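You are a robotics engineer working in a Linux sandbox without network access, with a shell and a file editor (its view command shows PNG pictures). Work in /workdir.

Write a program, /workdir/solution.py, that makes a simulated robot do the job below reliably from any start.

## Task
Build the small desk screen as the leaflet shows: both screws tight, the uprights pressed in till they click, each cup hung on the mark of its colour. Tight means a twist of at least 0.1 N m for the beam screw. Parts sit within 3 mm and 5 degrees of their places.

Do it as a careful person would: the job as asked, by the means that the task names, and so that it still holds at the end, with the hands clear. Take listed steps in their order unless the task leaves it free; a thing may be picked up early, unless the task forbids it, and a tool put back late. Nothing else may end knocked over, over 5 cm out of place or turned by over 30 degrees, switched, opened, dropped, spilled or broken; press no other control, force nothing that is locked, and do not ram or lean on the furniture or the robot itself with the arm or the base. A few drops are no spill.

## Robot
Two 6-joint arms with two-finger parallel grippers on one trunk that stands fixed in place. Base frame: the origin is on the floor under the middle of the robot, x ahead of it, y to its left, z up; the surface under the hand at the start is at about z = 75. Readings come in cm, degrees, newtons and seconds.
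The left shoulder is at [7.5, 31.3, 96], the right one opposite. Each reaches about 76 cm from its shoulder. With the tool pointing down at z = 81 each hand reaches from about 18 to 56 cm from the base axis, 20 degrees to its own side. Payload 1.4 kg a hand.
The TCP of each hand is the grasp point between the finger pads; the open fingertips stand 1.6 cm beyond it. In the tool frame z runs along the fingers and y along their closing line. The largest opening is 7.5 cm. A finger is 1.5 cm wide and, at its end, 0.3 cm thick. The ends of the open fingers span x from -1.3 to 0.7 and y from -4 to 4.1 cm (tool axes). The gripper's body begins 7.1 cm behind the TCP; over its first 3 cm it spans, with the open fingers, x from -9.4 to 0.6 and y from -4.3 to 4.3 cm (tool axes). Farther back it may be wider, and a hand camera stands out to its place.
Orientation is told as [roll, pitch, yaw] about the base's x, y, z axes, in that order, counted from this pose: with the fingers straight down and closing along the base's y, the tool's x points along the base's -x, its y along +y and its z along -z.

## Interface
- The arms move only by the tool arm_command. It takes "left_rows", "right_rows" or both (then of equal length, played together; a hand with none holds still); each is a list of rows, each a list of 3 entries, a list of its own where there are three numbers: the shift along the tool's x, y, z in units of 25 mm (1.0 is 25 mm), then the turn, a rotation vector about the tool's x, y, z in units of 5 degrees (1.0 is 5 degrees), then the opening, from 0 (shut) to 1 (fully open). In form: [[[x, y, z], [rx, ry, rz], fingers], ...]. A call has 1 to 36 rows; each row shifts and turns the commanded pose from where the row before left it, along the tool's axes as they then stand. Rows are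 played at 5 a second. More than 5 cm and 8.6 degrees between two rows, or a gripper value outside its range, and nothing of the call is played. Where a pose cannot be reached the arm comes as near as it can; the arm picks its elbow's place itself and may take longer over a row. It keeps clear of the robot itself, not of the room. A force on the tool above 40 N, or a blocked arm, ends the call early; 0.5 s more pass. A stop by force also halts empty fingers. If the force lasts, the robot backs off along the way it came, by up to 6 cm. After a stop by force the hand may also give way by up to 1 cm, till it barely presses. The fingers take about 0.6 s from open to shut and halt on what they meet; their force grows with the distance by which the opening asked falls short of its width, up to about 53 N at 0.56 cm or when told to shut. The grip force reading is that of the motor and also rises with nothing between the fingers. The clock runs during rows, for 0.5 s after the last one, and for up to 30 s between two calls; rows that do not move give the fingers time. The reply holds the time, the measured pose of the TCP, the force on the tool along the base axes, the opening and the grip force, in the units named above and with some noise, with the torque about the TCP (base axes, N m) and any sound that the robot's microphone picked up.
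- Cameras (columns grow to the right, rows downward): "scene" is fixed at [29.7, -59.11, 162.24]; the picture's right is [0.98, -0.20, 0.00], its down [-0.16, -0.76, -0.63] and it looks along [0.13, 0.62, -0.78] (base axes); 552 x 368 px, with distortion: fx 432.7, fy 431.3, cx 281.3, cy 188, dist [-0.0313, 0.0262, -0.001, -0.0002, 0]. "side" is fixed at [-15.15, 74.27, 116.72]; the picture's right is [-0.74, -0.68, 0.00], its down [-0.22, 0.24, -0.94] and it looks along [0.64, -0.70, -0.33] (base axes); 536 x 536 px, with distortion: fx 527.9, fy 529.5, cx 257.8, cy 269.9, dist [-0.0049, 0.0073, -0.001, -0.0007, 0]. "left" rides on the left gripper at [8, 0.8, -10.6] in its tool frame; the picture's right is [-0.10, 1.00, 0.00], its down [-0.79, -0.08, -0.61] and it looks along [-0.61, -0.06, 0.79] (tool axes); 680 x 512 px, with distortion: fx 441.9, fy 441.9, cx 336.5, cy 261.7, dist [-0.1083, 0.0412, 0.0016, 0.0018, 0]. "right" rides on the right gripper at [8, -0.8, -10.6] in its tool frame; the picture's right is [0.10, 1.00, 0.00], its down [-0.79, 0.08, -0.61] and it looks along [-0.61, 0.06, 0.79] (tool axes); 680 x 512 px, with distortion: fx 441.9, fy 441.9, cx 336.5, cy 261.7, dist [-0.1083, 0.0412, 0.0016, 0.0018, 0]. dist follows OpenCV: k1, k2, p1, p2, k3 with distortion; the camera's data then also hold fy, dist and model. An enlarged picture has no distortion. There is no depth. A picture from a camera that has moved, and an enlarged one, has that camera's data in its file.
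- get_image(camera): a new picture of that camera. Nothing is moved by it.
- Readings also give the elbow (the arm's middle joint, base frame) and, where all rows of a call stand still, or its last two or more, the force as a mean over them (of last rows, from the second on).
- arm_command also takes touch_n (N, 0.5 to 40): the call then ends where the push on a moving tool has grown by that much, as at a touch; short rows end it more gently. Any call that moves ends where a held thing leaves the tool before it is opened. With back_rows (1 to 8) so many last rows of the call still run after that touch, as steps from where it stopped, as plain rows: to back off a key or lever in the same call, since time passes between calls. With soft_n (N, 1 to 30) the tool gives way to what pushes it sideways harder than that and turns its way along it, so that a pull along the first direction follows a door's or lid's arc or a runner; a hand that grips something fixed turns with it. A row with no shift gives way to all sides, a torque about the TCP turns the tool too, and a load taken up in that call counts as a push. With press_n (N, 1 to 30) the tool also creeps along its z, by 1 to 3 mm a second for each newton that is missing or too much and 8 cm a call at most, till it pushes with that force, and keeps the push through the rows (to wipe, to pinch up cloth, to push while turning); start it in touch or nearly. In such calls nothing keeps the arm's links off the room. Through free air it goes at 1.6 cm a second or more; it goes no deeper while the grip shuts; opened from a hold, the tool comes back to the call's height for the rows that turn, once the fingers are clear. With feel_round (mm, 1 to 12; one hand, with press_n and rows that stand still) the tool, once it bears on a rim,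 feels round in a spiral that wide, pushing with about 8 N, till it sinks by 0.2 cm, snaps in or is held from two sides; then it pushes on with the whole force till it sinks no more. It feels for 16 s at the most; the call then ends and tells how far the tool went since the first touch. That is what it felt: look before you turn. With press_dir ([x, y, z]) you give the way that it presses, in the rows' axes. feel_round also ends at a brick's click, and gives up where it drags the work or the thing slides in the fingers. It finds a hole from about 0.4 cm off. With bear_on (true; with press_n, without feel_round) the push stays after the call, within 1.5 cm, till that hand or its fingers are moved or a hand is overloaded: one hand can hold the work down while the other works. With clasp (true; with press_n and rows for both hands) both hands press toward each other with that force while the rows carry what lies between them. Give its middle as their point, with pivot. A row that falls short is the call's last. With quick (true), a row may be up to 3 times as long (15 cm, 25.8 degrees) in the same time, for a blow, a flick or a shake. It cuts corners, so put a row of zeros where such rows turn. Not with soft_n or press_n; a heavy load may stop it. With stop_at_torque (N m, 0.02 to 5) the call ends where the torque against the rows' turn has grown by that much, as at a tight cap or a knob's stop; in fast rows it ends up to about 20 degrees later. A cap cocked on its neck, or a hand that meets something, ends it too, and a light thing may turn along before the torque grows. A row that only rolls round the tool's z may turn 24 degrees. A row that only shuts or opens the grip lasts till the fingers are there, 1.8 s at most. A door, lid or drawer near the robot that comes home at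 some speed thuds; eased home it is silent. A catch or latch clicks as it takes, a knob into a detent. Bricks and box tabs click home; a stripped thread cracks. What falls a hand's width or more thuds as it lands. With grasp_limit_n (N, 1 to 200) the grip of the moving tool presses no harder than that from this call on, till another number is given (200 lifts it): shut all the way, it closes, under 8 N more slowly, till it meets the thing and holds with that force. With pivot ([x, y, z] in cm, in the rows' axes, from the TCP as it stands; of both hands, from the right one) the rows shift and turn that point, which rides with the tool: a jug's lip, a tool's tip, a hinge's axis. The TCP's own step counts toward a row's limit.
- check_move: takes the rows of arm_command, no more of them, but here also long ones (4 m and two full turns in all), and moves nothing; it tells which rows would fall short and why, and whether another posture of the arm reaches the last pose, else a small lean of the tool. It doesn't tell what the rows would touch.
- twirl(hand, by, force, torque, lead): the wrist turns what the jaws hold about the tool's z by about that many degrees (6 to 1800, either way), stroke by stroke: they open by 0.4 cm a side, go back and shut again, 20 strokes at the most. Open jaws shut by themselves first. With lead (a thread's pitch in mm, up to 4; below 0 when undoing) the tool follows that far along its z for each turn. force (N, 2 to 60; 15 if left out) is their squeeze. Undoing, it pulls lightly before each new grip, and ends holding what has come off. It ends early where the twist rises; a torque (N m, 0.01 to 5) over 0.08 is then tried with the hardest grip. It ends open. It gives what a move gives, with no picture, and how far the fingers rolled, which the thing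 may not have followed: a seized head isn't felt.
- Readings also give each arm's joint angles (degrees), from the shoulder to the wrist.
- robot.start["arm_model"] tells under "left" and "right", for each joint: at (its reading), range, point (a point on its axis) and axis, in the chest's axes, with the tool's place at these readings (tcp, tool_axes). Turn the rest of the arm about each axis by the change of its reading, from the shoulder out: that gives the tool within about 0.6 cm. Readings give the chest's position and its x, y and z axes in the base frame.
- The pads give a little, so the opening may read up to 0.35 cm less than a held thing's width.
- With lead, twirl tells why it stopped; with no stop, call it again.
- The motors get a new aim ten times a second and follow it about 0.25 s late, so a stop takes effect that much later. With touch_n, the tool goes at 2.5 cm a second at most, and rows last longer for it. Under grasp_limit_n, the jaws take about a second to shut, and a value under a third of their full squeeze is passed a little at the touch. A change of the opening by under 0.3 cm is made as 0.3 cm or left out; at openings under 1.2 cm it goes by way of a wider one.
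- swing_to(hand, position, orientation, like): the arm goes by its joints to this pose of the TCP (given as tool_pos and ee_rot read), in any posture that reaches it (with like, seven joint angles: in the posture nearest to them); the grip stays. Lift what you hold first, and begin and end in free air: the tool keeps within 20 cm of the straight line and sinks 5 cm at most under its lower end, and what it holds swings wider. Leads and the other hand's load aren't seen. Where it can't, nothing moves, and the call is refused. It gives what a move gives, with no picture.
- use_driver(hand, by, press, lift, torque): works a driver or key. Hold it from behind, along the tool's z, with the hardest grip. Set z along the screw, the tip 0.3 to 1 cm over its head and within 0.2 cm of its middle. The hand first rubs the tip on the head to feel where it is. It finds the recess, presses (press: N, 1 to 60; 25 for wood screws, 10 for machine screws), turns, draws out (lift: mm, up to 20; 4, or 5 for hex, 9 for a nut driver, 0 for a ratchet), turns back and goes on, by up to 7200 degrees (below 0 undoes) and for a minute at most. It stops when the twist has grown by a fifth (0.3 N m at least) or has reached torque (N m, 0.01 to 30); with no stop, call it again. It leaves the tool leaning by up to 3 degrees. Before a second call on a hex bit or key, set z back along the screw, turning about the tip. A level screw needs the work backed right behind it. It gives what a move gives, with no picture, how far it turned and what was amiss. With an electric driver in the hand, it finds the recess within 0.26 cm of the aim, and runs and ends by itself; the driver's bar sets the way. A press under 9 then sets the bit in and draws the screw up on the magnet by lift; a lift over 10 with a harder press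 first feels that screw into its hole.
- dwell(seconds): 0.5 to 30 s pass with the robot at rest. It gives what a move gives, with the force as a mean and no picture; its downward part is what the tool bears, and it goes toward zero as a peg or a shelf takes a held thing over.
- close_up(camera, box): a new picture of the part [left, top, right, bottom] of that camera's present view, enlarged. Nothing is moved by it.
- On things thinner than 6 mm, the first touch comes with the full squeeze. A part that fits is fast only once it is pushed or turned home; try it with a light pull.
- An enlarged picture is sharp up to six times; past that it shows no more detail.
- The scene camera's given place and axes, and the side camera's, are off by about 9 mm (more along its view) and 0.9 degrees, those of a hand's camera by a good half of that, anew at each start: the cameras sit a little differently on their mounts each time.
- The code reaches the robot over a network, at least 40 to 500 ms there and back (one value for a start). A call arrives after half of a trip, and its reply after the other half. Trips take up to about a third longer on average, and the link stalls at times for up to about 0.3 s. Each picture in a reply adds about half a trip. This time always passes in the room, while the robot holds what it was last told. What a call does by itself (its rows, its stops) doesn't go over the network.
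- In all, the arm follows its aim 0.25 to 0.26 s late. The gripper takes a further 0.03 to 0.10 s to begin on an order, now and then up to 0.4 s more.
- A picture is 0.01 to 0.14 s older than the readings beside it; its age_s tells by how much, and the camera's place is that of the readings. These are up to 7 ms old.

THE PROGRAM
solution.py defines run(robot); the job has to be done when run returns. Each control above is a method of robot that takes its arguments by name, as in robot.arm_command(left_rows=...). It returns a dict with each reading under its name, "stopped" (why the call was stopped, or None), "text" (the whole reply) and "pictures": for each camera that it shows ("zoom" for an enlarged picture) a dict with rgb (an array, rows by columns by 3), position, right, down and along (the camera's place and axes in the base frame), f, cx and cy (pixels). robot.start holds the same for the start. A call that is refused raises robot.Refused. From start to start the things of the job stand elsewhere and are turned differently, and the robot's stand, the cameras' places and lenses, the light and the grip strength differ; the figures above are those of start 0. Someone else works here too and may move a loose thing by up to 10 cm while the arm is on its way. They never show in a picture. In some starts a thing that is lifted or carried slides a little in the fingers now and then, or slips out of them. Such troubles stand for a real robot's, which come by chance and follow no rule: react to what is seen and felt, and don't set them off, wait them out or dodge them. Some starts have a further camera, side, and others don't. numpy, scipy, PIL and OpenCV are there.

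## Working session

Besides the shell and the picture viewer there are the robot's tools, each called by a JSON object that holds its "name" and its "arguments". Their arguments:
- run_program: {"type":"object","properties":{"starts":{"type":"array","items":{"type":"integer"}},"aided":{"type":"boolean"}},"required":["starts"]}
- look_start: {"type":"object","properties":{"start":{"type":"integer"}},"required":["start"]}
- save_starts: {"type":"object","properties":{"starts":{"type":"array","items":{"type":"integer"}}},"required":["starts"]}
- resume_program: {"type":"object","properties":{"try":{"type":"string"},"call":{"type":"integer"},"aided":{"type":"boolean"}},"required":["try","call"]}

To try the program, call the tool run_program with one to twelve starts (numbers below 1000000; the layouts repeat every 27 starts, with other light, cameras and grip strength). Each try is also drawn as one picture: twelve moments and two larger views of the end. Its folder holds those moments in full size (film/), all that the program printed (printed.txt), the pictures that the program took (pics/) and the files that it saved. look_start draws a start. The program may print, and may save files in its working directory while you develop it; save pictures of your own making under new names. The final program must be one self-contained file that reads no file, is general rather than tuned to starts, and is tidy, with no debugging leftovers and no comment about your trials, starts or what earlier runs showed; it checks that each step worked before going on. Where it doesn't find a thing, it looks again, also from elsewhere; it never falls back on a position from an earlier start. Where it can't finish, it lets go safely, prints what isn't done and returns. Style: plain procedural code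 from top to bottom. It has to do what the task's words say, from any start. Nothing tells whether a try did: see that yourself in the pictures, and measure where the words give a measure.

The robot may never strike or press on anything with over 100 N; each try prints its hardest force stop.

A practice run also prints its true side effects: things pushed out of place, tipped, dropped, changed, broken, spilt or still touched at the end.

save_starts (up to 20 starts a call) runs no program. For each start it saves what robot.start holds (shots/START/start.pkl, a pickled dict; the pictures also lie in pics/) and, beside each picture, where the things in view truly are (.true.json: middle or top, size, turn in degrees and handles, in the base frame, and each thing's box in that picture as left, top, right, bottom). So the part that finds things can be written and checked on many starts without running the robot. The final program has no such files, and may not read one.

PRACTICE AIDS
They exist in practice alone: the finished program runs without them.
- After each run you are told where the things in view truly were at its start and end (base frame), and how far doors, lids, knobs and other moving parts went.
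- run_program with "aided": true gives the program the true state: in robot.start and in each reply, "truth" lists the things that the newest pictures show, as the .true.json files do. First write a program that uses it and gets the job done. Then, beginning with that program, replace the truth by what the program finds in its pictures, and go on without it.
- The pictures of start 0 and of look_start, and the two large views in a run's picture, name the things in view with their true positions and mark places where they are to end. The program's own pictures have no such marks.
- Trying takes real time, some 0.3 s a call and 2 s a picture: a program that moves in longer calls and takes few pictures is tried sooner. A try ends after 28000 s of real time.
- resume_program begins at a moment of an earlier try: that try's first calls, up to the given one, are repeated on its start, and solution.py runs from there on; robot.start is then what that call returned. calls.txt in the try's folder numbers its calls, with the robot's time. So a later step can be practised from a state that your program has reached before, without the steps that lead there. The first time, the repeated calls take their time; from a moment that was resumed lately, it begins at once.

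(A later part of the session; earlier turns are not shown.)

```bash
cd /workdir/dev; cat mk.py; cat geo.py; cat parts.py
```

```text
import sys,re
MODS='geo shapes see kin parts belief find move plan look survey grasp handle haul mate screw build'.split()
args=sys.argv[1:]
final='--final' in args
args=[a for a in args if a!='--final']
out=''
for f in ([] if final else ['trace0'])+MODS+args:
    s=open('/workdir/dev/'+f+'.py').read()
    s=re.sub(r'(?m)^from \w+ import \*\n','',s)
    if final: s=re.sub(r'(?m)^.*#dbg\n','',s)
    out+=('\n\n' if out else '')+s
if final: out=out.replace('def job(robot):','def run(robot):')
open('/workdir/solution.py','w').write(out)
from trace0 import *
from itertools import product

import cv2
import numpy as np
from scipy.sparse.csgraph import dijkstra
from scipy.spatial import ConvexHull
from scipy.spatial.transform import Rotation

# ---------------------------------------------------------------- geometry (cm, degrees)

HANDS = ("left", "right")
SIDE = {"left": 1, "right": -1}
OTHER = {"left": "right", "right": "left"}
TABLE = 75.0
X, Y, Z = np.eye(3)
DOWN = np.diag([-1.0, 1.0, -1.0])


def unit(v):
    return v / (np.linalg.norm(v, axis=-1, keepdims=True) + 1e-12)


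def turn(axis, degrees):
    return cv2.Rodrigues(np.asarray(axis, float) * np.radians(degrees))[0]


def turn_vector(R):
    """The rotation vector of R, in degrees."""
    v = np.array([R[2, 1] - R[1, 2], R[0, 2] - R[2, 0], R[1, 0] - R[0, 1]]) / 2
    sine, cosine = np.linalg.norm(v), (np.trace(R) - 1) / 2
    if cosine < -0.99:
        return np.degrees(cv2.Rodrigues(np.ascontiguousarray(R))[0].ravel())
    return unit(v) * np.degrees(np.arctan2(sine, cosine))


def pose(R=np.eye(3), p=(0, 0, 0)):
    T = np.eye(4)
    T[:3, :3], T[:3, 3] = R, p
    return T


def shift(x=0.0, y=0.0, z=0.0):
    return pose(p=(x, y, z))


def spin(axis, degrees):
    return pose(turn(axis, degrees))


def flat_pose(x, y, yaw, z=TABLE):
    return pose(turn(Z, yaw), (x, y, z))


def flat_poses(places):
    """The poses of any number of places (x, y, yaw)."""
    T, angle = np.zeros(places.shape[:-1] + (4, 4)) + np.eye(4), np.radians(places[..., 2])
    T[..., 0, 0], T[..., 0, 1], T[..., 1, 0], T[..., 1, 1] = np.cos(angle), -np.sin(angle), np.sin(angle), np.cos(angle)
    T[..., :2, 3] = places[..., :2]
    return T


def inverse(T):
    return pose(T[:3, :3].T, -T[:3, :3].T @ T[:3, 3])


def apply(T, points):
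    return np.asarray(points, float) @ T[:3, :3].T + T[:3, 3]


def nudge(v):
    """The pose of a small motion: three shifts, then a rotation vector."""
    return pose(turn(v[3:], 1.0), v[:3])


def gap(A, B):
    """The small motion, in A's axes, that leads from A to B."""
    D = inverse(A) @ B
    return np.r_[D[:3, 3], turn_vector(D[:3, :3])]


def pose_distance(A, B):
    """The larger of the shift between two poses and a third of the degrees between them."""
    move = gap(A, B)
    return max(np.linalg.norm(move[:3]), np.linalg.norm(move[3:]) / 3)


def carry_over(T):
    """The matrix that tells a small motion of frame T in the axes that T is given in."""
    R, p = T[:3, :3], T[:3, 3]
    A = np.zeros((6, 6))
    A[:3, :3] = A[3:, 3:] = R
    A[:3, 3:] = np.radians(np.cross(p, R.T).T)
    return A


def yaw_of(T):
    return np.degrees(np.arctan2(T[1, 0], T[0, 0]))


def tilt_of(T):
    return np.degrees(np.arccos(np.clip(T[2, 2], -1, 1)))


def wrap(degrees, period=360.0):
    return (degrees + period / 2) % period - period / 2
from kin import *
# ---------------------------------------------------------------- the parts of the kit
# Each part has its origin in the middle of the face that it rests on; long parts lie along x.
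# The screen's front is on the foot's -y side, and a cup's hook points along the cup's +y.

STUD, POST, MARK = 10.0, 17.2, 10.5
CUPS = {"pen": (2.3, 3.35, 8.9), "clip": (2.5, 3.35, 5.4), "note": (2.9, 3.15, 6.9)}
HOOK, LIP = 2.68, 0.36
SPACERS, SCREWS, UPRIGHTS = ("spacer 1", "spacer 2"), ("screw 1", "screw 2"), ("upright 1", "upright 2")
SLATS = ("brown slat", "beige slat", "teal slat")
FITTINGS = {"screw 1": shift(7.26, -1.5, 3), "screw 2": shift(3.26, -1.5, 3),
            "upright 1": shift(-0.26, 1.5, 2.8), "upright 2": shift(-6.26, 1.5, 2.8)}


def end_patches(colour, near, far, half, z):
    """Patches on the top of a long part: one all along it and one at each end."""
    return [patch(colour, (a, -half, z), (b, half, z)) for a, b in ((-far, far), (-far, -near), (near, far))]


def foot_shape():
    mark = [(-1.3, -2.69, 0.8), (1.3, -2.69, 0.8), (0, -4.62, 0.8)]
    edges = [rounded_rim((-17, 17), (-5, 5), 1.56, 0.8, Z, 0.13), rounded_rim((-17, 17), (-5, 5), 1.56, 0, -Z, 0.13, 0.3)]
    edges += [line(mark[i], mark[i - 1]) for i in range(3)]
    for x in (-STUD, STUD):
        edges += [rod(x, 0, 0.6, 0.8, 4.6, 0.5), ring((x, 0, 4.79), 0.6, radius=0.16), ring((x, 0, 4.79), 0.29, hole=True)]
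    patches = [patch("dark", (-16, -4, 0.8), (16, 4, 0.8)), patch("yellow", (-0.3, -3.7, 0.8), (0.3, -3.0, 0.8), 0.2)]
    return shape([box((-17, -5, 0), (17, 5, 0.8))] + [drum(x, 0, 0.6, 0, 4.8) for x in (-STUD, STUD)], edges, patches)


def spacer_shape():
    edges = [ring((0, 0, 3), 2.6, radius=0.045), ring((0, 0, 0), 2.6, -Z, radius=0.045, weight=0.5), rod(0, 0, 2.6, 0, 3),
             ring((0, 0, 3), 0.75, hole=True)]
    return shape([drum(0, 0, 2.6, 0, 3)], edges, [patch("white", (-1.7, -1.7, 3), (1.7, 1.7, 3))], 0)


def beam_shape():
    low, high = (-19, -2, 0), (19, 2, 2.4)
    holes = [ring((s * x, 0, 2.4), size, hole=True) for s in (-1, 1) for x, size in ((POST, 0.718), (STUD, 0.34))]
    return shape([box(low, high)], [block_edges(low, high, 0.025, 0.4)] + holes, end_patches("grey", 11, 16, 1.5, 2.4), 180)


def screw_shape():
    edges = [ring((0, 0, 0.41), 0.44), ring((0, 0, 0.28), 0.55, weight=0.5), ring((0, 0, 0), 0.55, -Z), rod(0, 0, 0.55, 0, 0.3),
             rod(0, 0, 0.3, -1.95, 0), ring((0, 0, -2), 0.3, -Z, radius=0.1)]
    solids = [drum(0, 0, 0.55, 0, 0.29), drum(0, 0, 0.43, 0, 0.41), drum(0, 0, 0.29, -2, 0)]
    return shape(solids, edges, [patch("grey", (-0.3, -0.3, 0.4), (0.3, 0.3, 0.4))], 0)


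def upright_shape():
    base, peg = ((-1.39, -1.05, 0), (1.39, 1.05, 0.7)), ((-0.67, -0.67, -1.8), (0.67, 0.67, 0))
    flanges = [((-1.39, -1.05, 0.7), (1.39, -0.655, 14)), ((-1.39, 0.655, 0.7), (1.39, 1.05, 14))]
    solids = [box(*block) for block in flanges + [base, peg]] + [box((-0.38, -0.7, 0), (0.38, 0.7, 14.1)), drum(0, 0, 0.4, 14, 15.2)]
    edges = np.vstack([block_edges(*block, 0.015) for block in flanges + [base, peg]])
    edges = [edges[edges[:, 2] < 13.9], rod(0, 0, 0.403, 14.3, 15.15), ring((0, 0, 15.3), 0.403, radius=0.19)]
    edges += [line((a * 0.38, -0.655, 0.7), (a * 0.38, 0.655, 0.7), a * X, Z, weight=0.5) for a in (-1, 1)]
    for a, b in product((-1, 1), repeat=2):
        edges.append(line((a * 0.38, b * 0.655, 0.8), (a * 0.38, b * 0.655, 14), a * X, -b * Y, weight=0.5))
        edges.append(line((-1.39, a * 0.85 + b * 0.2, 14.18), (1.39, a * 0.85 + b * 0.2, 14.18), Z, b * Y, 0.13))
    return shape(solids, edges, [patch("slate", (-0.5, 0, 1), (0.5, 0, 13))], 180)


def slat_shape(colour):
    low, high = (-16.68, -0.6, 0), (16.68, 0.6, 4.4)
    return shape([box(low, high)], [block_edges(low, high, 0.12, 0.6)], end_patches(colour, 13.5, 16.3, 0.15, 4.4), 180)


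def rail_shape():
    low, high = (-19, -1.1, 0), (19, 1.1, 1.4)
    edges = [block_edges(low, high, 0.025, 0.4)] + [ring((x, 0, 1.4), 0.478, hole=True) for x in (-POST, POST)]
    edges += [line((x + side, -1.1, 1.4), (x + side, 1.1, 1.4)) for x in (-MARK, 0, MARK) for side in (-2.2, 2.2)]
    patches = [patch(colour, (x - 1.7, -0.7, 1.4), (x + 1.7, 0.7, 1.4)) for colour, x in (("blue", -MARK), ("yellow", 0), ("red", MARK))]
    return shape([box(low, high)], edges, patches)


def cup_shape(name, colour):
    half, length, top = CUPS[name]
    back, rim = length - HOOK, top - 0.4
    plate, lip = ((-1.5, back - 0.3, rim), (1.5, length, top)), ((-1.5, length - LIP, top - 1.9), (1.5, length, top))
    bumper = (-1.17, back, 0.26), (1.17, back + 0.5, 0.95)
    edges = [rounded_rim((-half, half), (-length, back), 0.51, rim, Z, 0.1),
             rounded_rim((0.3 - half, half - 0.3), (0.3 - length, back - 0.3), 0.36, rim, Z, 0.1, 0.5, True),
             rounded_rim((-half, half), (-length, back), 0.51, 0, -Z, 0.32, 0.4)]
    edges += [line((s * half, y, 0), (s * half, y, rim), s * X, out, 0.51) for s in (-1, 1) for y, out in ((-length, -Y), (back, Y))]
    for low, high in (plate, lip, bumper):
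        rows = block_edges(low, high, 0.02)
        seam = (abs(rows[:, 1] - length + LIP) < 0.05) & (rows[:, 2] > top - 0.1) & (abs(rows[:, 3]) > 0.9)
        edges.append(rows[~seam])
    solids = [box(*plate), box(*lip), box(*bumper), box((0.3 - half, 0.3 - length, 0), (half - 0.3, back - 0.3, 0.4))]
    solids += [box((0.4 - half, y, 0), (half - 0.4, y + 0.28, rim - 0.03)) for y in (-length, back - 0.28)]
    solids += [box((x, 0.4 - length, 0), (x + 0.28, back - 0.4, rim - 0.03)) for x in (-half, half - 0.28)]
    return shape(solids, edges, [patch(colour, (0.8 - half, 0.8 - length, 1), (half - 0.8, back - 0.8, rim)),
                                 patch(colour, (-1, back, top), (1, length - 0.4, top), 0.5)])


def block_shape():
    low, high = (-9.26, -4.02, 0), (9.26, 4.02, 2.2)
    return shape([box(low, high)], [block_edges(low, high, 0.05, 0.4)], [patch("wood", (1.5, -3.5, 2.2), (8.8, 3.5, 2.2))], 180)


SHAPES = {"foot": foot_shape(), "beam": beam_shape(), "rail": rail_shape(), "block": block_shape(),
          "pen": cup_shape("pen", "blue"), "clip": cup_shape("clip", "yellow"), "note": cup_shape("note", "red"),
          "teal slat": slat_shape("teal"), "brown slat": slat_shape("brown"), "beige slat": slat_shape("beige"),
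          "upright 1": upright_shape(), "upright 2": upright_shape(), "spacer 1": spacer_shape(), "spacer 2": spacer_shape(),
          "screw 1": screw_shape(), "screw 2": screw_shape()}
REST = [box((-10, -5.5, -0.6), (10, 5.5, 0))] + [box((x - 0.9, -5.5, 0), (x + 0.9, 5.5, 1.4)) for x in (-9, 9)]

# Where each part belongs, in the foot's axes.
SEATS = {"spacer 1": shift(-STUD, 0, 0.8), "spacer 2": shift(STUD, 0, 0.8), "beam": shift(z=3.8),
         "screw 1": shift(-STUD, 0, 6.2), "screw 2": shift(STUD, 0, 6.2), "upright 1": shift(-POST, 0, 6.2), "upright 2": shift(POST, 0, 6.2),
         "brown slat": shift(z=6.9), "beige slat": shift(z=11.3), "teal slat": shift(z=15.7), "rail": shift(z=20.4)}
SEATS.update({name: shift(x, (HOOK + LIP) / 2 - CUPS[name][1], 22.2 - CUPS[name][2]) for name, x in zip(CUPS, (-MARK, 0, MARK))})


def group_shape(base, riders):
    """The shape of a thing together with the parts that stand on it, each at its pose."""
    solids, edges, patches = list(SHAPES[base]["solids"]), [SHAPES[base]["edges"]], list(SHAPES[base]["patches"][:1])
    for name, T in riders.items():
        part, offset = SHAPES[name], T[:3, 3]
        rows = part["edges"].copy()
        rows[:, :12] = (rows[:, :12].reshape(-1, 4, 3) @ T[:3, :3].T).reshape(-1, 12) + np.r_[offset, np.zeros(9)]
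        edges.append(rows)
        solids += [box(low + offset, high + offset, cuts @ shift(*-offset)) for low, high, cuts in part["solids"]]
        patches += [(colour, spots + offset, 0.5) for colour, spots, _ in part["patches"][:1] if np.ptp(spots) > 2]
    return shape(solids, edges, patches, 360 if riders else SHAPES[base]["period"])


def kind_of(name):
    return "slat" if name in SLATS else "cup" if name in CUPS else name.split()[0]
```

```bash
cd /workdir/dev; cat belief.py; cat look.py; cat move.py
```

```text
from parts import *
# ---------------------------------------------------------------- what the robot believes
# One Kalman filter holds the errors of both arms and the place of every thing. A place is told
# in the axes of the thing's carrier: the room (None), a hand, or another thing.

PLAY = np.array([0.16, 0.04, 0.03, 0.04, 0.11, 0.1])
SLACK = np.array([0.1, 0.05, 0.06, 0.09, 0.09, 0.09])
ARM_DOUBT = {"offset": [0.3, 0.5, 0.5, 1.8, 1.8, 2.2], "base": [0.9, 0.4, 0.2, 0.2, 0.45, 0.1],
             "mount": [0.36, 0.36, 0.48, 0.3, 0.3, 0.3], "slack": SLACK}
KEYS = [(hand, part) for hand in HANDS for part in ARM_DOUBT] + list(SHAPES) + ["group"]
SLOT = {key: slice(6 * i, 6 * i + 6) for i, key in enumerate(KEYS)}
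COVER = np.zeros((6 * len(KEYS), 6 * len(KEYS)))
ARM, PLACE, CARRIER = {}, {}, {}
RANDOM = np.random.default_rng(1)


def read_joints(reply, hand):
    """The joint angles of a reply, sharpened by its finer reading of the tool's pose."""
    roll, pitch, yaw = reply[hand + "_ee_rot"]
    tool = pose(turn(Z, yaw) @ turn(Y, pitch) @ turn(X, roll) @ DOWN, reply[hand + "_tool_pos"])
    q, side = reply[hand + "_joint angles"], SIDE[hand]
    angles = np.array([-side * q[0], q[1], q[3], q[4], side * (q[5] - 90), side * q[6]])
    frames = link_frames(hand, angles)
    rates, weight = joint_rates(frames, frames[6]), 1 / np.repeat([0.012, 0.05], 3) ** 2
    return angles + np.linalg.solve(rates.T @ (rates * weight[:, None]) + np.eye(6) / 0.04 ** 2, rates.T @ (weight * gap(frames[6], tool)))


def joint_rates(frames, T):
    """How frame T moves, in its own axes, for one degree of each joint."""
    return np.array([carry_over(inverse(T) @ frame)[:, 3 + axis] for frame, axis in zip(frames, AXES)]).T


def begin_belief(reply):
    COVER[:] = 0
    PLACE.clear()
    CARRIER.clear()
    for hand in HANDS:
        ARM[hand] = {"read": read_joints(reply, hand), "width": reply[hand + "_opening"], "play": np.zeros(6),
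                     "offset": np.array([0, 0.3, -0.15, 0, 0, 0]), "slack": np.zeros(6),
                     "base": nudge(np.array([0, 0, -0.17, 0, -1, 0])), "mount": camera_mount(hand)}
        for part, doubt in ARM_DOUBT.items():
            loosen((hand, part), doubt)


def arm_base(hand):
    return shift(*BASE[hand]) @ ARM[hand]["base"] @ shift(*-BASE[hand])


def arm_frames(hand, read=None):
    """Where the links and the tool truly are at these joint readings."""
    arm = ARM[hand]
    read = arm["read"] if read is None else read
    frames = link_frames(hand, read + arm["offset"] + arm["slack"] + arm["play"] + sag(hand, read))
    return [arm_base(hand) @ frame for frame in frames]


def reading_for(hand, T):
    """The joint readings at which the tool truly is at T, and the degrees of room that the joints have there."""
    arm = ARM[hand]
    angles, stretch = joints_for(hand, inverse(arm_base(hand)) @ T)
    angles = angles - arm["offset"] - arm["slack"] - arm["play"]
    read = angles - sag(hand, angles - sag(hand, angles))
    return read, np.minimum(np.minimum(read - LOWEST, HIGHEST - read).min(-1), 15 * stretch)


def arm_has_moved(hand, read):
    """Take a new reading; the links lag in their play, and what was learnt of this posture fades."""
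    arm, slot = ARM[hand], SLOT[hand, "slack"]
    change = read - arm["read"]
    arm["read"], arm["play"] = read, np.clip(arm["play"] - change, -PLAY, PLAY)
    kept = np.exp(-abs(change).max() / 10 - np.minimum(abs(change), 0.5) * 10 * PLAY)
    arm["slack"] = arm["slack"] * kept
    COVER[slot] *= kept[:, None]
    COVER[:, slot] *= kept
    loosen((hand, "slack"), SLACK * np.sqrt(1 - kept ** 2))


def where(key):
    """The pose of a thing or a hand in the room."""
    if key is None or key in HANDS:
        return arm_frames(key)[6] if key else np.eye(4)
    return where(CARRIER[key]) @ PLACE[key]


def camera_pose(hand):
    return where(hand) @ ARM[hand]["mount"]


def error_rates(key):
    """How a thing or a hand moves, in the room's axes, with each of the filter's errors."""
    rates = np.zeros((6, len(COVER)))
    if key in HANDS:
        rates[:, SLOT[key, "offset"]] = rates[:, SLOT[key, "slack"]] = joint_rates(arm_frames(key), np.eye(4))
        rates[:, SLOT[key, "base"]] = carry_over(shift(*BASE[key]) @ ARM[key]["base"])
    elif key:
        rates = error_rates(CARRIER[key])
        rates[:, SLOT[key]] = carry_over(where(key))
    return rates


def relative_rates(name, carrier):
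    return carry_over(inverse(where(name))) @ (error_rates(name) - error_rates(carrier))


def loosen(key, doubt):
    COVER[SLOT[key], SLOT[key]] += np.diag(np.square(doubt))


def loosen_arms(degrees):
    for hand in HANDS:
        loosen((hand, "slack"), np.full(6, degrees))


def flat_slip(name, slide, twist):
    """The covariance of a thing's sliding and turning on what it stands on."""
    spread = np.kron(np.eye(2), where(name)[:3, :3].T) * [slide, slide, 0.01, 0.02, 0.02, twist]
    return spread @ spread.T


def grip_slip(name, slide, twist):
    """The covariance of a thing's sliding and turning between the fingers."""
    spread = carry_over(inverse(PLACE[name])) * [slide, slide / 5, slide, twist / 3, twist, twist / 5]
    return spread @ spread.T


def loosen_flat(name, slide, twist):
    COVER[SLOT[name], SLOT[name]] += flat_slip(name, slide, twist)


def loosen_grip(name, slide, twist):
    COVER[SLOT[name], SLOT[name]] += grip_slip(name, slide, twist)


def forget(name):
    COVER[SLOT[name]] = COVER[:, SLOT[name]] = 0
    PLACE.pop(name, None)
    CARRIER.pop(name, None)


def believe(name, carrier, place, doubt):
    forget(name)
    PLACE[name], CARRIER[name] = place, carrier
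    loosen(name, doubt)


def attach(name, carrier):
    """From now on the thing rides with another carrier."""
    rates = relative_rates(name, carrier)
    PLACE[name], CARRIER[name] = inverse(where(carrier)) @ where(name), carrier
    COVER[SLOT[name]] = rates @ COVER
    COVER[:, SLOT[name]] = COVER @ rates.T


def relabel(name, likeness):
    """Give a thing other axes, in which it looks the same."""
    rates, PLACE[name] = carry_over(inverse(likeness)), PLACE[name] @ likeness
    COVER[SLOT[name]] = rates @ COVER[SLOT[name]]
    COVER[:, SLOT[name]] = COVER[:, SLOT[name]] @ rates.T


def learn(rates, matrix, vector):
    """Take in a measurement, given as information about the motion that these rates describe."""
    spread = COVER @ rates.T
    gain = spread @ np.linalg.inv(np.eye(6) + matrix @ rates @ spread)
    change = gain @ vector
    COVER[:] -= gain @ matrix @ spread.T
    COVER[:] = (COVER + COVER.T) / 2
    for name in PLACE:
        PLACE[name] = PLACE[name] @ nudge(change[SLOT[name]])
    for hand, arm in ARM.items():
        for part in ("offset", "slack"):
            arm[part] = arm[part] + change[SLOT[hand, part]]
        for part in ("base", "mount"):
            arm[part] = arm[part] @ nudge(change[SLOT[hand, part]])


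def suppose(name, carrier, place, doubt):
    """Take in that a thing is near this place on a carrier, as its fit or its support demands."""
    matrix = np.diag(1 / np.square(doubt))
    learn(relative_rates(name, carrier), matrix, matrix @ gap(where(name), where(carrier) @ place))


def riders_of(name):
    return {other: PLACE[other] for other in PLACE if CARRIER[other] == name}


def held_by(hand):
    return next(iter(riders_of(hand)), None)
from plan import *
# ---------------------------------------------------------------- looking


def take_view(robot, hand):
    loosen_arms(0.025)
    return make_view(robot.get_image(camera=hand)["pictures"][hand])


def take_close_views(robot, hand, view, spots):
    """Enlarged pictures round spots, each a point of the room and a radius."""
    views = []
    for point, radius in spots:
        point = apply(inverse(camera_pose(hand)), [point])
        half = np.clip(radius * view["f"][0] / max(point[0, 2], 1), 45, 200) * view["size"] / view["size"][1]
        if in_picture(view, point)[0] and half[1] < 200:
            middle = np.clip(project(view, point)[0], half, view["size"] - half)
            corners = np.r_[middle - half, middle + half].round().astype(int).tolist()
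            views.append(make_view(robot.close_up(camera=hand, box=corners)["pictures"]["zoom"]))
    return views


def look(robot, hand, names, spots=()):
    """Take pictures with one hand and follow these things in them; tells the share of each that was seen."""
    view = take_view(robot, hand)
    views = [view] + take_close_views(robot, hand, view, spots)
    shares = {name: follow(hand, views, name, 0.5, True) for name in names}
    show(hand, views)  #dbg
    return shares


def viewpoint(hand, points, distances, steepness, others=None, across=None, skip=(), margin=3.5):
    """Joint readings from which the hand's camera sees the points well, or None.

    The camera looks down at about the given steepness, across a given direction if one is given,
    and the arm keeps clear of the other one at each of the readings others.
    """
    count, middle = 10000, np.mean(points, 0)
    azimuth, rise = RANDOM.uniform(-np.pi, np.pi, count), np.radians(np.clip(RANDOM.normal(steepness, 15, count), 8, 88))
    sight = np.c_[np.cos(azimuth) * np.cos(rise), np.sin(azimuth) * np.cos(rise), -np.sin(rise)]
    distance = RANDOM.uniform(*distances, count)
    right = unit(np.cross(sight, Z))
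    cameras = np.zeros((count, 4, 4)) + np.eye(4)
    aside = Rotation.from_euler("zyx", RANDOM.normal((0, 0, -17), (30, 14, 6), (count, 3)), degrees=True).as_matrix()
    cameras[:, :3, :3] = np.stack([right, np.cross(sight, right), sight], -1) @ aside
    cameras[:, :3, 3] = middle - sight * distance[:, None]
    reads, room = reading_for(hand, cameras @ inverse(ARM[hand]["mount"]))
    local = (np.array(points) - cameras[:, None, :3, 3]) @ cameras[:, :3, :3]
    u, v = abs(local[..., 0]) / np.maximum(local[..., 2], 1), local[..., 1] / np.maximum(local[..., 2], 1)
    framed = ((u < 0.7) & (abs(v) < 0.54) & ((v < -0.16) | (u > 0.22 + 0.8 * v + ARM[hand]["width"] / 26))).mean(1)
    merit = 3 * framed - distance / 30 - abs(np.degrees(rise) - steepness) / 50
    merit -= (joint_distance(reads, ARM[hand]["read"]) + joint_distance(reads, HOME)) / 150
    if across is not None:
        merit += abs(np.cross(unit(sight * [1, 1, 0]), unit(across * [1, 1, 0]))[:, 2])
    ranked, order = np.array([k for k in np.argsort(-merit) if room[k] > 5]), []
    for first in range(0, min(len(ranked), 1200), 150):
        if len(order) < 20:
            some = ranked[first:first + 150]
            order += list(some[clearance(hand, reads[some], ARM[hand]["width"], surroundings(hand), load_points(hand), others) > margin])
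    other = OTHER[hand]
    solids = body_solids(arm_frames(other, None if others is None else others[0]), ARM[other]["width"], True)
    solids += [(where(name),) + solid for name in PLACE if name not in skip for solid in SHAPES[name]["solids"]]
    order = order[:30]
    for k in order:
        merit[k] -= 3 * hidden(local[k], [(inverse(cameras[k]) @ solid[0],) + solid[1:] for solid in solids]).mean()
    trace("  viewpoint", hand, middle, len(order), *([] if not len(order) else [cameras[max(order, key=merit.__getitem__)][:3, 3], merit[order].max(), framed[max(order, key=merit.__getitem__)]]))  #dbg
    return reads[max(order, key=merit.__getitem__)] if order else None
from find import *
# ---------------------------------------------------------------- driving the soft joints
# A joint moves only once its aim leads it by more than its friction. Long moves carry that lead
# along; the last millimetres are made by short pulses, after which the aim returns to rest.

FRICTION = np.array([0.4, 1.1, 0.9, 0.7, 0.6, 0.6])
REST_LEAD = np.array([0, -0.15, -0.15, 0, 0, 0])
STIFFNESS = 100 * np.radians([80, 80, 80, 16, 16, 16])
PULSE_FLOOR = np.array([1.0, 1.7, 1.5, 1.0, 1.1, 1.1])
PULSE_GAIN = np.array([0.35, 0.35, 0.65, 0.33, 0.4, 0.4])
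JOINT_SETS = [[3, 4, 5], [0, 3, 4, 5], [1, 3, 4, 5], [0, 1, 3, 4, 5], [0, 1, 2, 3, 4, 5]]
SHOULDER, ELBOW = np.eye(6)[1:3]
FOLD = np.array([0, -0.5, 1, -0.5, 0, 0])
OPEN = 7.5
WEIGHT = {"beam": 3.0, "rail": 1.2, "cup": 0.5, "slat": 0.6}


def begin_driving(robot):
    for hand in HANDS:
        ARM[hand].update(grip=OPEN, held=0, dropped=False, refused=[], missed=[], threshold=np.array([PULSE_FLOOR] * 2))
        take_aim(robot, hand)


def take_readings(reply):
    for hand in HANDS:
        arm_has_moved(hand, read_joints(reply, hand))
        ARM[hand]["width"] = reply[hand + "_opening"]
    return reply


def force_lead(hand, read, force, point):
    """The lead of the aim that makes a point of the tool (in the tool's axes) push with this force."""
    frames = link_frames(hand, read)
    return force @ joint_rates(frames, shift(*apply(frames[6], point)))[:3] * np.degrees(1) / STIFFNESS


def rest_aim(hand, read):
    """The aim under which the arm, with its load, stays at these readings."""
    name = held_by(hand)
    load = force_lead(hand, read, WEIGHT.get(kind_of(name), 0) * Z, PLACE[name][:3, 3]) if name else 0
    return read + REST_LEAD + load


def take_aim(robot, hand):
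    """In free air, set the aim anew after a call that has left it unknown."""
    aim = np.clip(rest_aim(hand, ARM[hand]["read"]), LOWEST + 1, HIGHEST - 1)
    T = link_frames(hand, aim)[6]
    R = T[:3, :3] @ DOWN
    angles = np.degrees([np.arctan2(R[2, 1], R[2, 2]), -np.arcsin(R[2, 0]), np.arctan2(R[1, 0], R[0, 0])])
    try:
        take_readings(robot.swing_to(hand=hand, position=T[:3, 3].tolist(), orientation=angles.tolist()))
        ARM[hand].update(aim=aim, lost=False)
    except robot.Refused:
        trace("REFUSED swing", hand, aim)  #dbg
        ARM[hand].update(aim=ARM[hand].get("aim", aim), lost=False)


def play(robot, hand, aims, **options):
    """Send the arm through a list of aims, one row each, or more where a row would be too long."""
    arm, rows, ends = ARM[hand], [], []
    for aim in np.clip(aims, LOWEST - 1, HIGHEST + 1):
        last = ends[-1] if ends else arm["aim"]
        step = gap(link_frames(hand, last)[6], link_frames(hand, aim)[6])
        pieces = 1 + int(max(np.linalg.norm(step[:3]) / 4.5, np.linalg.norm(step[3:]) / 8))
        frames = link_frames(hand, np.linspace(last, aim, pieces + 1))[6]
        for before, after, end in zip(frames, frames[1:], np.linspace(last, aim, pieces + 1)[1:]):
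            step = gap(before, after)
            rows.append([(step[:3] / 2.5).tolist(), (step[3:] / 5).tolist(), arm["grip"] / OPEN])
            ends.append(end)
    for first in range(0, len(rows), 36):
        reply = take_readings(robot.arm_command(**{hand + "_rows": rows[first:first + 36]}, **options))
        arm["aim"] = ends[first:first + 36][-1]
        reply["stopped"] = reply["stopped"] or "out of reach" * ("out of reach" in reply["text"])
        if reply["stopped"]:
            trace("STOPPED", hand, reply["stopped"])  #dbg
            arm["aim"] = rest_aim(hand, arm["read"])
            arm["dropped"] |= "left the tool" in reply["stopped"]
            break
    arm["lost"] |= bool(reply["stopped"])
    return reply


def set_grip(robot, hand, width, **options):
    ARM[hand]["grip"] = float(np.clip(width, 0, OPEN))
    return play(robot, hand, [ARM[hand]["aim"]] * 2, **options)


def track(robot, hand, reads, push=0 * Z):
    """Move through a list of joint readings, a row each, pushing with a force on the way."""
    arm, reads = ARM[hand], np.array(reads)
    ahead = np.gradient(np.vstack([arm["read"], reads]), axis=0)[1:] if len(reads) > 1 else reads - arm["read"]
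    heading = np.clip(ahead * len(reads) / 0.25, -1, 1)
    aims = [rest_aim(hand, read) + FRICTION * sign + force_lead(hand, read, push, 0 * Z) for read, sign in zip(reads, heading)]
    first = aims[0] - reads[0] + arm["read"]
    for read in reads[:-1]:
        arm_has_moved(hand, read)
    reply = play(robot, hand, [first] + aims + [aims[-1], aims[-1] if push.any() else rest_aim(hand, reads[-1])])
    trace("  track", hand, len(reads), "miss", arm["read"] - reads[-1], *([held_by(hand), force_lead(hand, arm["read"], Z, PLACE[held_by(hand)][:3, 3])] if held_by(hand) else []))  #dbg
    return reply


def relax(robot, hand):
    return play(robot, hand, np.linspace(ARM[hand]["aim"], rest_aim(hand, ARM[hand]["read"]), 4)[1:])


def straight_way(hand, start, goal, count):
    move = gap(start, goal)
    return reading_for(hand, np.array([start @ nudge(move * part) for part in np.linspace(0, 1, count + 1)[1:]]))


def glide(robot, hand, goal, stride=0.8, push=0 * Z):
    """Move the tool along a straight line, by about stride cm a row and as far as the joints allow."""
    reads, room = straight_way(hand, where(hand), goal, 2 + int(pose_distance(where(hand), goal) / stride))
    count = np.cumprod(room > min(reading_for(hand, where(hand))[1], 0) - 0.3).sum()
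    trace("GLIDE CUT", hand, count, len(reads)) if count < len(reads) else 0  #dbg
    if count:
        track(robot, hand, reads[:count], push)


def pulse(robot, hand, wanted):
    """Tap the joints on by small angles, and learn from the outcome how hard each has to be tapped.

    An elbow that moves untapped shows that the arm's aim is folded otherwise than was thought.
    """
    arm = ARM[hand]
    before, sign = arm["read"], np.sign(wanted) * (abs(wanted) > 0.012)
    size = np.minimum(abs(wanted + arm["play"] + sign * PLAY), 0.45)
    slot = (sign > 0).astype(int), np.arange(6)
    rest, tap = rest_aim(hand, before), sign * (arm["threshold"][slot] + size / PULSE_GAIN)
    play(robot, hand, [rest + tap * (1 - ELBOW), rest] + [rest, rest + tap * ELBOW, rest] * bool(tap @ ELBOW))
    if not tap @ ELBOW:
        arm["aim"] = arm["aim"] + 0.7 * ((arm["read"] - before) @ ELBOW) * FOLD
    short = np.clip(size - sign * (arm["read"] - before), -0.15, 0.1) * abs(sign)
    arm["threshold"][slot] = np.clip(arm["threshold"][slot] + 0.5 * short / PULSE_GAIN, 0.5 * PULSE_FLOOR, 1.7 * PULSE_FLOOR)
    trace("    pulse", hand, sign * size, "got", arm["read"] - before, "thr", arm["threshold"][slot] / PULSE_FLOOR)  #dbg


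def settle(robot, hand, goal, tip, room, tries=10):
    """Pulse until the frame tip, which rides on the tool, is at goal; room is the miss allowed along and about its axes.

    The wrist's joints answer a pulse best, so the others are used only where it can't do without them.
    """
    for attempt in range(tries + 1):
        frames = arm_frames(hand)
        miss = gap(frames[6] @ tip, goal) / room
        trace("   settle", hand, miss * room)  #dbg
        if np.linalg.norm(miss) < 1.2 or attempt == tries or np.linalg.norm((miss * room)[:3]) > 3:
            break
        for joints in JOINT_SETS:
            rates, wanted = joint_rates(frames, frames[6] @ tip)[:, joints] / np.array(room)[:, None], np.zeros(6)
            wanted[joints] = np.linalg.solve(rates.T @ rates + 0.5 * np.eye(len(joints)), rates.T @ miss)
            if np.linalg.norm(miss - rates @ wanted[joints]) < 0.9:
                break
        pulse(robot, hand, wanted)
```

```bash
cd /workdir/dev; cat grasp.py; cat handle.py
```

```text
from survey import *
# ---------------------------------------------------------------- choosing how to hold a part

WORKABLE, COMFORTABLE, HOPELESS = 1.0, 4.0, -15.0
ROUGH, FINE_BEND = (4, 0), 60
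PARKING = np.array([[20.5, -50], [66, 64]])


def grasp_pose(point, heading, lean):
    """The tool at a point of a part, closing across the heading and leaning so that the fingers point along it."""
    return shift(*point) @ spin(Z, heading) @ spin(Y, -lean) @ pose(DOWN)


def tip_depth(lean):
    """How far the lowest corner of the fingers lies below the TCP."""
    return 1.65 * np.cos(np.radians(lean)) + 0.72 * abs(np.sin(np.radians(lean)))


def grasps_of(name):
    """Ways to hold a part, each as the tool's pose on it, the width between the fingers and how much it is disliked."""
    kind, ways = kind_of(name), []
    if kind == "foot":
        for heading, lean in product(range(0, 360, 10), range(0, 51, 5)):
            ways.append((grasp_pose((STUD, 0, tip_depth(lean) + 1.3), heading, lean) @ shift(0.3), 1.2, lean / 20))
    if kind == "spacer":
        for heading, lean, back in product(range(0, 360, 10), range(0, 56, 5), (0, 0.6)):
            point = turn(Z, heading) @ (-back - 0.8 * np.sin(np.radians(lean)), 0, tip_depth(lean) + 0.4 + lean / 60)
            ways.append((grasp_pose(point, heading, lean), 5.2, lean / 12 + 4 * back))
    if kind == "screw":
        for heading, lean in product(range(0, 360, 10), (0, 8, 16)):
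            point = turn(Z, heading) @ (-1.5 * np.sin(np.radians(lean)), 0, 1.65 * np.cos(np.radians(lean)) - 0.1)
            ways.append((grasp_pose(point, heading, lean), 1.1, lean / 3))
    if kind == "upright":
        for heading, lean, height in product((0, 180), range(-20, 61, 10), (7, 8.5, 10, 12)):
            ways.append((grasp_pose((0, 0, height), heading, lean), 2.05, abs(lean) / 20 + height / 5))
    if kind in ("beam", "rail", "slat"):
        width, spare, far = {"beam": (4.0, 0.35, 2), "rail": (2.2, 0.25, 6), "slat": (1.2, 1.4, 6)}[kind]
        for heading, lean, along in product((0, 180), range(-30, 41, 5), range(-far, far + 1, 2)):
            ways.append((grasp_pose((along, 0, tip_depth(lean) + spare), heading, lean), width, abs(lean) / 15 + 3 * abs(along) / far))
    if kind == "cup":
        half, length, top = CUPS[name]
        for heading, lean, depth in product((0, 180), range(-50, 51, 10), (0.3, 1.3)):
            ways.append((grasp_pose((0, -HOOK / 2, top - 0.4 - depth), heading + 90, lean), 2 * half, abs(lean) / 20))
            ways.append((grasp_pose((0, 0.14 - length, top - 0.4 - depth), heading, lean), 0.28, 1 + abs(lean) / 20))
    return np.array([way[0] for way in ways]), np.array([way[1] for way in ways]), np.array([way[2] for way in ways])


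def likenesses(name):
    """The turns of a part that leave it looking the same."""
    period = SHAPES[name]["period"] or 10
    return np.array([spin(Z, angle) for angle in range(0, 360, period)])


def opening_for(width):
    return min(OPEN, width + 1.4 + width / 12)


def joint_ease(hand, tools, needs):
    """The joint readings at each of many tool poses, and how good the room of the joints is there and higher up.

    The needs are that rise and the bend of the elbow; a straighter arm follows small orders badly.
    """
    rise, bend = needs
    (reads, room), (raised, raised_room) = reading_for(hand, tools), reading_for(hand, shift(z=rise) @ tools)
    room = np.minimum(room, raised_room + 2)
    most = np.clip(8 - (bend - np.minimum(reads, raised)[..., 2]) / 3, 1.5, 8)
    return reads, np.minimum(room / 2 - 4 * np.maximum(5 - room, 0), most)


def tool_ease(hand, tools, widths, groups, needs):
    """How easy each of many tool poses is, for the joints and for the distance from things."""
    reads, ease = joint_ease(hand, tools, needs)
    widths = np.broadcast_to(widths, ease.shape)
    for width in np.unique(widths[ease > -8]):
        these = (ease > -8) & (widths == width)
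        ease[these] += 20 * np.minimum(clearance(hand, reads[these], opening_for(width), groups, others=[]) - 0.05, 0)
    return ease


def appeal(ease, dislike):
    return ease - dislike - np.maximum(COMFORTABLE - ease, 0) - 30 * (ease < WORKABLE)


def choose_grasp(hand, name, goals, needs, skip=()):
    """The best way for a hand to take a part that is to end at one of the goals."""
    tools, widths, dislike = grasps_of(name)
    for missed in ARM[hand]["missed"]:
        apart = inverse(missed) @ where(name) @ tools
        dislike = dislike + 4 * ((np.linalg.norm(apart[:, :3, 3], axis=1) < 3) & (np.trace(apart, 0, 1, 2) > 3.9))
    first = tool_ease(hand, where(name) @ tools, widths, surroundings(hand, skip), ROUGH)
    good = np.argsort(-appeal(first, dislike))[:max(12, 600 // len(goals))]
    second = tool_ease(hand, goals[:, None] @ tools[good], widths[good], surroundings(hand, [name, *skip]), needs)
    appeals = appeal(np.minimum(first[good], second), dislike[good])
    goal, way = np.unravel_index(np.argmax(appeals + 0.2 * (first[good] + second)), appeals.shape)
    trace("  grasp", hand, name, "appeal", appeals[goal, way], first[good[way]], second[goal, way], "at", tools[good[way]][:3, 3], "lean", tilt_of(tools[good[way]] @ pose(DOWN)), widths[good[way]], "elbow", [reading_for(hand, shift(z=up) @ goals[goal] @ tools[good[way]])[0][2] for up in (0, needs[0])])  #dbg
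    return {"hand": hand, "tool": tools[good[way]], "width": widths[good[way]], "goal": goals[goal], "appeal": appeals[goal, way]}


def best_grasp(name, goals, needs):
    return max((choose_grasp(hand, name, goals, needs) for hand in HANDS), key=lambda grasp: grasp["appeal"])


def free_places(name, ways, groups, swept=None, count=40000):
    """Places on the table where a part may be put down, clear of things and of the swept spheres, and how much each is disliked."""
    cells = np.stack(np.meshgrid(*(np.arange(low, high) for low, high in PARKING.T), TABLE + np.array([1, 5]), indexing="ij"), -1)
    space = np.min([thing_distance(cells, *group) for group in groups], 0)
    if swept:
        space = np.minimum(space, sphere_distance(cells, swept[0][::3], swept[1][::3]) - 1)
    space = np.pad(space.min(2), 1)
    here, points = where(name), outer_points(name)
    places = np.c_[RANDOM.uniform(*PARKING, (count, 2)), RANDOM.normal(size=count) * RANDOM.choice([15, 120], count)]
    poses = flat_poses(places + [0, 0, yaw_of(here)]) @ np.array(ways)[RANDOM.integers(len(ways), size=count)]
    points = points[RANDOM.permutation(len(points))[:60]] @ poses[:, :2, :3].swapaxes(1, 2) + poses[:, None, :2, 3]
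    index = np.clip(points - PARKING[0] + 1.5, 0, np.array(space.shape) - 1).astype(int)
    nearest = space[index[..., 0], index[..., 1]].min(1)
    cost = np.hypot(*(places[:, :2] - here[:2, 3]).T) / 30 + np.maximum(5 - nearest, 0) + np.maximum(23 - points[..., 0].min(1), 0) / 2
    free = np.flatnonzero(nearest > 2)
    return poses[free], cost[free]


def handy_grasps(hand, name, place, groups, needs):
    """A few good grasps of a part at this place, also for the part turned round: tool poses, widths, dislikes and ease."""
    tools, widths, dislike = grasps_of(name)
    ease = tool_ease(hand, place @ tools, widths, groups, needs)
    good = np.flatnonzero(ease > WORKABLE)
    good = good[np.argsort(RANDOM.normal(size=len(good)) / 2 - appeal(ease, dislike)[good])[:10]]
    turns = likenesses(name)[::9 if name in SPACERS + SCREWS else 1]
    return np.reshape(turns[:, None] @ tools[good], (-1, 4, 4)), *(np.tile(column[good], len(turns)) for column in (widths, dislike, ease))


def leg_appeal(poses, ways, groups=None):
    """For each of these poses of a part, the appeal of the best of the grasps of each hand, among these things if given."""
    appeals = [np.full(len(poses), -99.0)]
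    for hand, (tools, widths, dislike, ease) in ways.items():
        if len(tools):
            tools = poses[:, None] @ tools
            here = tool_ease(hand, tools, widths, groups, ROUGH) if groups else joint_ease(hand, tools, ROUGH)[1]
            appeals.append(appeal(np.minimum(here, ease), dislike).max(1))
    return np.max(appeals, 0)


def choose_stopover(name, ways, seat, needs, swept=None, ahead=()):
    """A place on the table to which a part can be brought now, and from which it can later go to its seat, and its appeal.

    By that time the groups of solids ahead stand on the table, too.
    """
    now, later = surroundings(None, [name]), surroundings(None, [name]) + list(ahead)
    poses, cost = (column[:2500] for column in free_places(name, ways, surroundings(None, [name, "table"]) + list(ahead), swept))
    if not len(poses):
        return None, -99
    fetching = {hand: handy_grasps(hand, name, where(name), surroundings(hand), ROUGH) for hand in HANDS}
    seating = {hand: handy_grasps(hand, name, seat, surroundings(hand, list(PLACE) if ahead else [name]), needs) for hand in HANDS}
    best = np.argsort(cost + RANDOM.uniform(0, 5, len(cost)) - leg_appeal(poses, fetching) - leg_appeal(poses, seating))[:100]
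    first, second = leg_appeal(poses[best], fetching, now), leg_appeal(poses[best], seating, later)
    choice = np.argmax(first + second - cost[best])
    trace("  stopover", name, poses[best[choice]][:3, 3], yaw_of(poses[best[choice]]), "appeal", min(first[choice], second[choice]), first[choice], second[choice], "cost", cost[best[choice]], len(poses))  #dbg
    return poses[best[choice]], min(first[choice], second[choice])


def way_out(hand, tool, width, groups):
    """A pose some way up and back from this one that is clear of things, with a clear line and a view between the two."""
    ends = [shift(z=up) @ tool @ shift(z=-back) for up, back in product((0, 2, 4, 6, 8, 11), repeat=2) if 3 < up + back < 15]
    ways = [straight_way(hand, tool, end, 8) for end in ends]
    clear = clearance(hand, np.vstack([reads for reads, _ in ways]), width, groups, others=[]).reshape(len(ends), 8)
    room = np.array([room.min() for _, room in ways])
    length = np.array([pose_distance(tool, end) for end in ends])
    merit = 8 * np.minimum(clear.min(1), 0.3) + 1.5 * np.minimum(clear[:, -1], 2.2) + np.minimum(room, 6) / 2 + np.minimum(room - 1, 0) * 3
    sight = np.array([apply(inverse(end @ ARM[hand]["mount"]), tool[:3, 3]) for end in ends])
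    framed = (abs(sight[:, :2]) < sight[:, 2:] * [0.6, 0.45]).all(1)
    return ends[np.argmax(merit + 2.5 * framed - length / 10)]
from grasp import *
# ---------------------------------------------------------------- taking and setting down

GENTLE = {"slat": 30, "cup": 25}
PINCH_ROOM = np.array([0.2, 0.12, 0.12, 2, 2, 2])


def neighbours(name):
    """The things on the table nearest to this one, which steady the camera's pose in a picture of it."""
    others = [other for other in riders_of(None) if other != name]
    return sorted(others, key=lambda other: np.linalg.norm((where(name) - where(other))[:3, 3]))[:3]


def go_home(robot, hand):
    home = HOME + [35 * SIDE[hand], 0, 0, 0, 0, 0]
    return joint_distance(ARM[hand]["read"], home) < 3 or travel(robot, hand, home)


def tool_for(name, place):
    """The pose of the tool at which the part that it holds is at this place in the room."""
    return place @ inverse(PLACE[name])


def small_spot(name):
    return [(where(name)[:3, 3], 2.5)] if name in SCREWS else []


def is_there(robot, hand, name):
    """Look whether a thing is still where it was, and learn its place more exactly."""
    view = take_view(robot, hand)
    views = [view] + take_close_views(robot, hand, view, small_spot(name))
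    for other in neighbours(name):
        follow(hand, views, other, 0.65, other == CARRIER[name])
    loosen(name, [0.05, 0.05, 0.02, 2 if name in SLATS else 0.2, 0.1, 0.3])
    share = follow(hand, views, name, 0.63 if name in CUPS else 0.55, True)
    show(hand, views)  #dbg
    trace("  is there", name, share)  #dbg
    return share > 0


def draw_back(robot, hand):
    glide(robot, hand, way_out(hand, where(hand), ARM[hand]["width"], surroundings(hand)), 0.6)


def inspect(robot, name):
    """Look at a thing from up to two good viewpoints; tells whether it is there."""
    points = apply(where(name), 1.15 * outer_points(name))
    for across in (None, RANDOM.normal(size=3)):
        hand = nearer_hand(points.mean(0))
        goal = viewpoint(hand, points[RANDOM.integers(len(points), size=24)], (20, 55), 50, across=across, skip=[name])
        if goal is not None and travel(robot, hand, goal) and is_there(robot, hand, name):
            return True
    return False


def relocate(robot, name):
    """Make sure where a thing is that was not seen in its place; tells whether it is known again."""
    for thing in (CARRIER[name], name):
        if thing and not inspect(robot, thing):
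            return find_again(robot, thing)
    return True


def reach_for(robot, name, grasp):
    """Bring the open fingers round a thing; tells whether that went as planned."""
    hand, tool, opening = grasp["hand"], grasp["tool"], opening_for(grasp["width"])
    go_home(robot, OTHER[hand])
    before = where(name)
    above = gap(before @ tool, way_out(hand, before @ tool, opening, surroundings(hand)))
    ARM[hand]["grip"] = opening
    if not travel_to(robot, hand, before @ tool @ nudge(above)):
        return False
    for part in (1, 0.3):
        if part < 1 or np.linalg.norm(gap(where(hand), where(name) @ tool @ nudge(above))[:3]) > 1.5:
            glide(robot, hand, where(name) @ tool @ nudge(above * part))
        if not is_there(robot, hand, name):
            glide(robot, hand, where(name) @ tool @ nudge(above))
            relocate(robot, name)
            return False
    glide(robot, hand, shift(z=0.15) @ where(name) @ tool, 0.5)
    settle(robot, hand, where(name) @ tool, np.eye(4), PINCH_ROOM * (0.4 if name in SCREWS else 1))
    return True


def let_go(robot, hand, name, carrier):
    """Open the fingers and draw the hand away."""
    relax(robot, hand)
    if CARRIER[name] == hand:
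        attach(name, carrier)
    set_grip(robot, hand, opening_for(ARM[hand]["held"]), grasp_limit_n=200)
    draw_back(robot, hand)


def grip(robot, name, grasp):
    """Shut the fingers on a thing; tells whether they stopped at its width."""
    hand = grasp["hand"]
    set_grip(robot, hand, 0, grasp_limit_n=GENTLE.get(kind_of(name), 200))
    play(robot, hand, [ARM[hand]["aim"]] * 3)
    ARM[hand].update(held=grasp["width"], dropped=False)
    trace("  gripped", name, ARM[hand]["width"], grasp["width"], gap(where(name) @ grasp["tool"], where(hand)))  #dbg
    return abs(ARM[hand]["width"] - grasp["width"] + 0.15) < 0.5


def still_held(robot, hand, name):
    """Check that a part is in the hand yet, and search for it if it has slipped out."""
    if not ARM[hand]["dropped"] and ARM[hand]["width"] > ARM[hand]["held"] - 0.7:
        return True
    trace("DROPPED", name, ARM[hand]["width"], where(name)[:3, 3], truth_list())  #dbg
    checkpoint("dropped_" + name)  #dbg
    take_aim(robot, hand)
    find_again(robot, name)
    return False


def take(robot, name, grasp, lift=4):
    """Pick a part up; tells whether it is in the hand."""
    hand = grasp["hand"]
    ARM[hand]["missed"].append(where(name) @ grasp["tool"])
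    if not reach_for(robot, name, grasp):
        return False
    if not grip(robot, name, grasp):
        let_go(robot, hand, name, None)
        relocate(robot, name)
        return False
    ARM[hand]["missed"].pop()
    attach(name, hand)
    loosen(name, [0.12, 0.12, 0.08, 3 if name in SLATS else 1.5, 1.5, 1.5])
    if name in SLATS:
        suppose(name, hand, inverse(grasp["tool"]), [9, 0.1, 9, 0.7, 90, 0.5])
    glide(robot, hand, shift(z=1.5) @ where(hand), 0.4)
    glide(robot, hand, shift(z=lift - 1.5) @ where(hand), 0.6)
    if not still_held(robot, hand, name):
        return False
    look(robot, hand, [name], small_spot(name))
    trace("  in hand", name, gap(inverse(grasp["tool"]), PLACE[name]), ARM[hand]["width"])  #dbg
    return True


def carry(robot, hand, name, place):
    """Carry the part in the hand through free air to this place; tells whether it got there."""
    for _ in range(3):
        arrived = travel_to(robot, hand, tool_for(name, place))
        if not still_held(robot, hand, name):
            return False
        loosen_grip(name, 0.12, 1)
        if arrived:
            return True
    return False


def set_down(robot, hand, name, place):
    """Carry a part to a place on the table and leave it there."""
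    if not carry(robot, hand, name, shift(z=3) @ place):
        return False
    look(robot, hand, [name])
    glide(robot, hand, tool_for(name, shift(z=-0.3) @ place), 0.4)
    let_go(robot, hand, name, None)
    loosen(name, [0.3, 0.3, 0.3, 2, 2, 2])
    suppose(name, None, place, np.where(np.tile(abs(place[2, :3]) > 0.9, 2), [0.01] * 3 + [90] * 3, [9] * 3 + [0.02] * 3))
    return is_there(robot, hand, name) or relocate(robot, name)


def put_aside(robot, hand):
    """Put down whatever the hand still holds, at the nearest free place that it reaches, and the right way up if it rests so."""
    name = held_by(hand)
    if not name:
        return
    standing = [shift(z=TABLE - SHAPES[name]["edges"][:, 2].min())]
    for ways in (lying_ways(name), standing)[::1 if name in SCREWS + UPRIGHTS else -1]:
        poses, cost = (column[:1500] for column in free_places(name, ways, surroundings(None, [name, "table"])))
        ease = tool_ease(hand, poses @ inverse(PLACE[name]), ARM[hand]["held"], surroundings(hand), ROUGH)
        for choice in np.argsort(cost - 2 * np.minimum(ease, 6))[:3]:
            if ease[choice] > 0:
                set_down(robot, hand, name, poses[choice])
            if not held_by(hand):
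                return


def move_part(robot, name, place):
    """Bring a part to another place on the table; tells whether it is there."""
    grasp = best_grasp(name, place @ likenesses(name), ROUGH)
    moved = grasp["appeal"] > HOPELESS and take(robot, name, grasp) and set_down(robot, grasp["hand"], name, grasp["goal"])
    put_aside(robot, grasp["hand"])
    return moved
```

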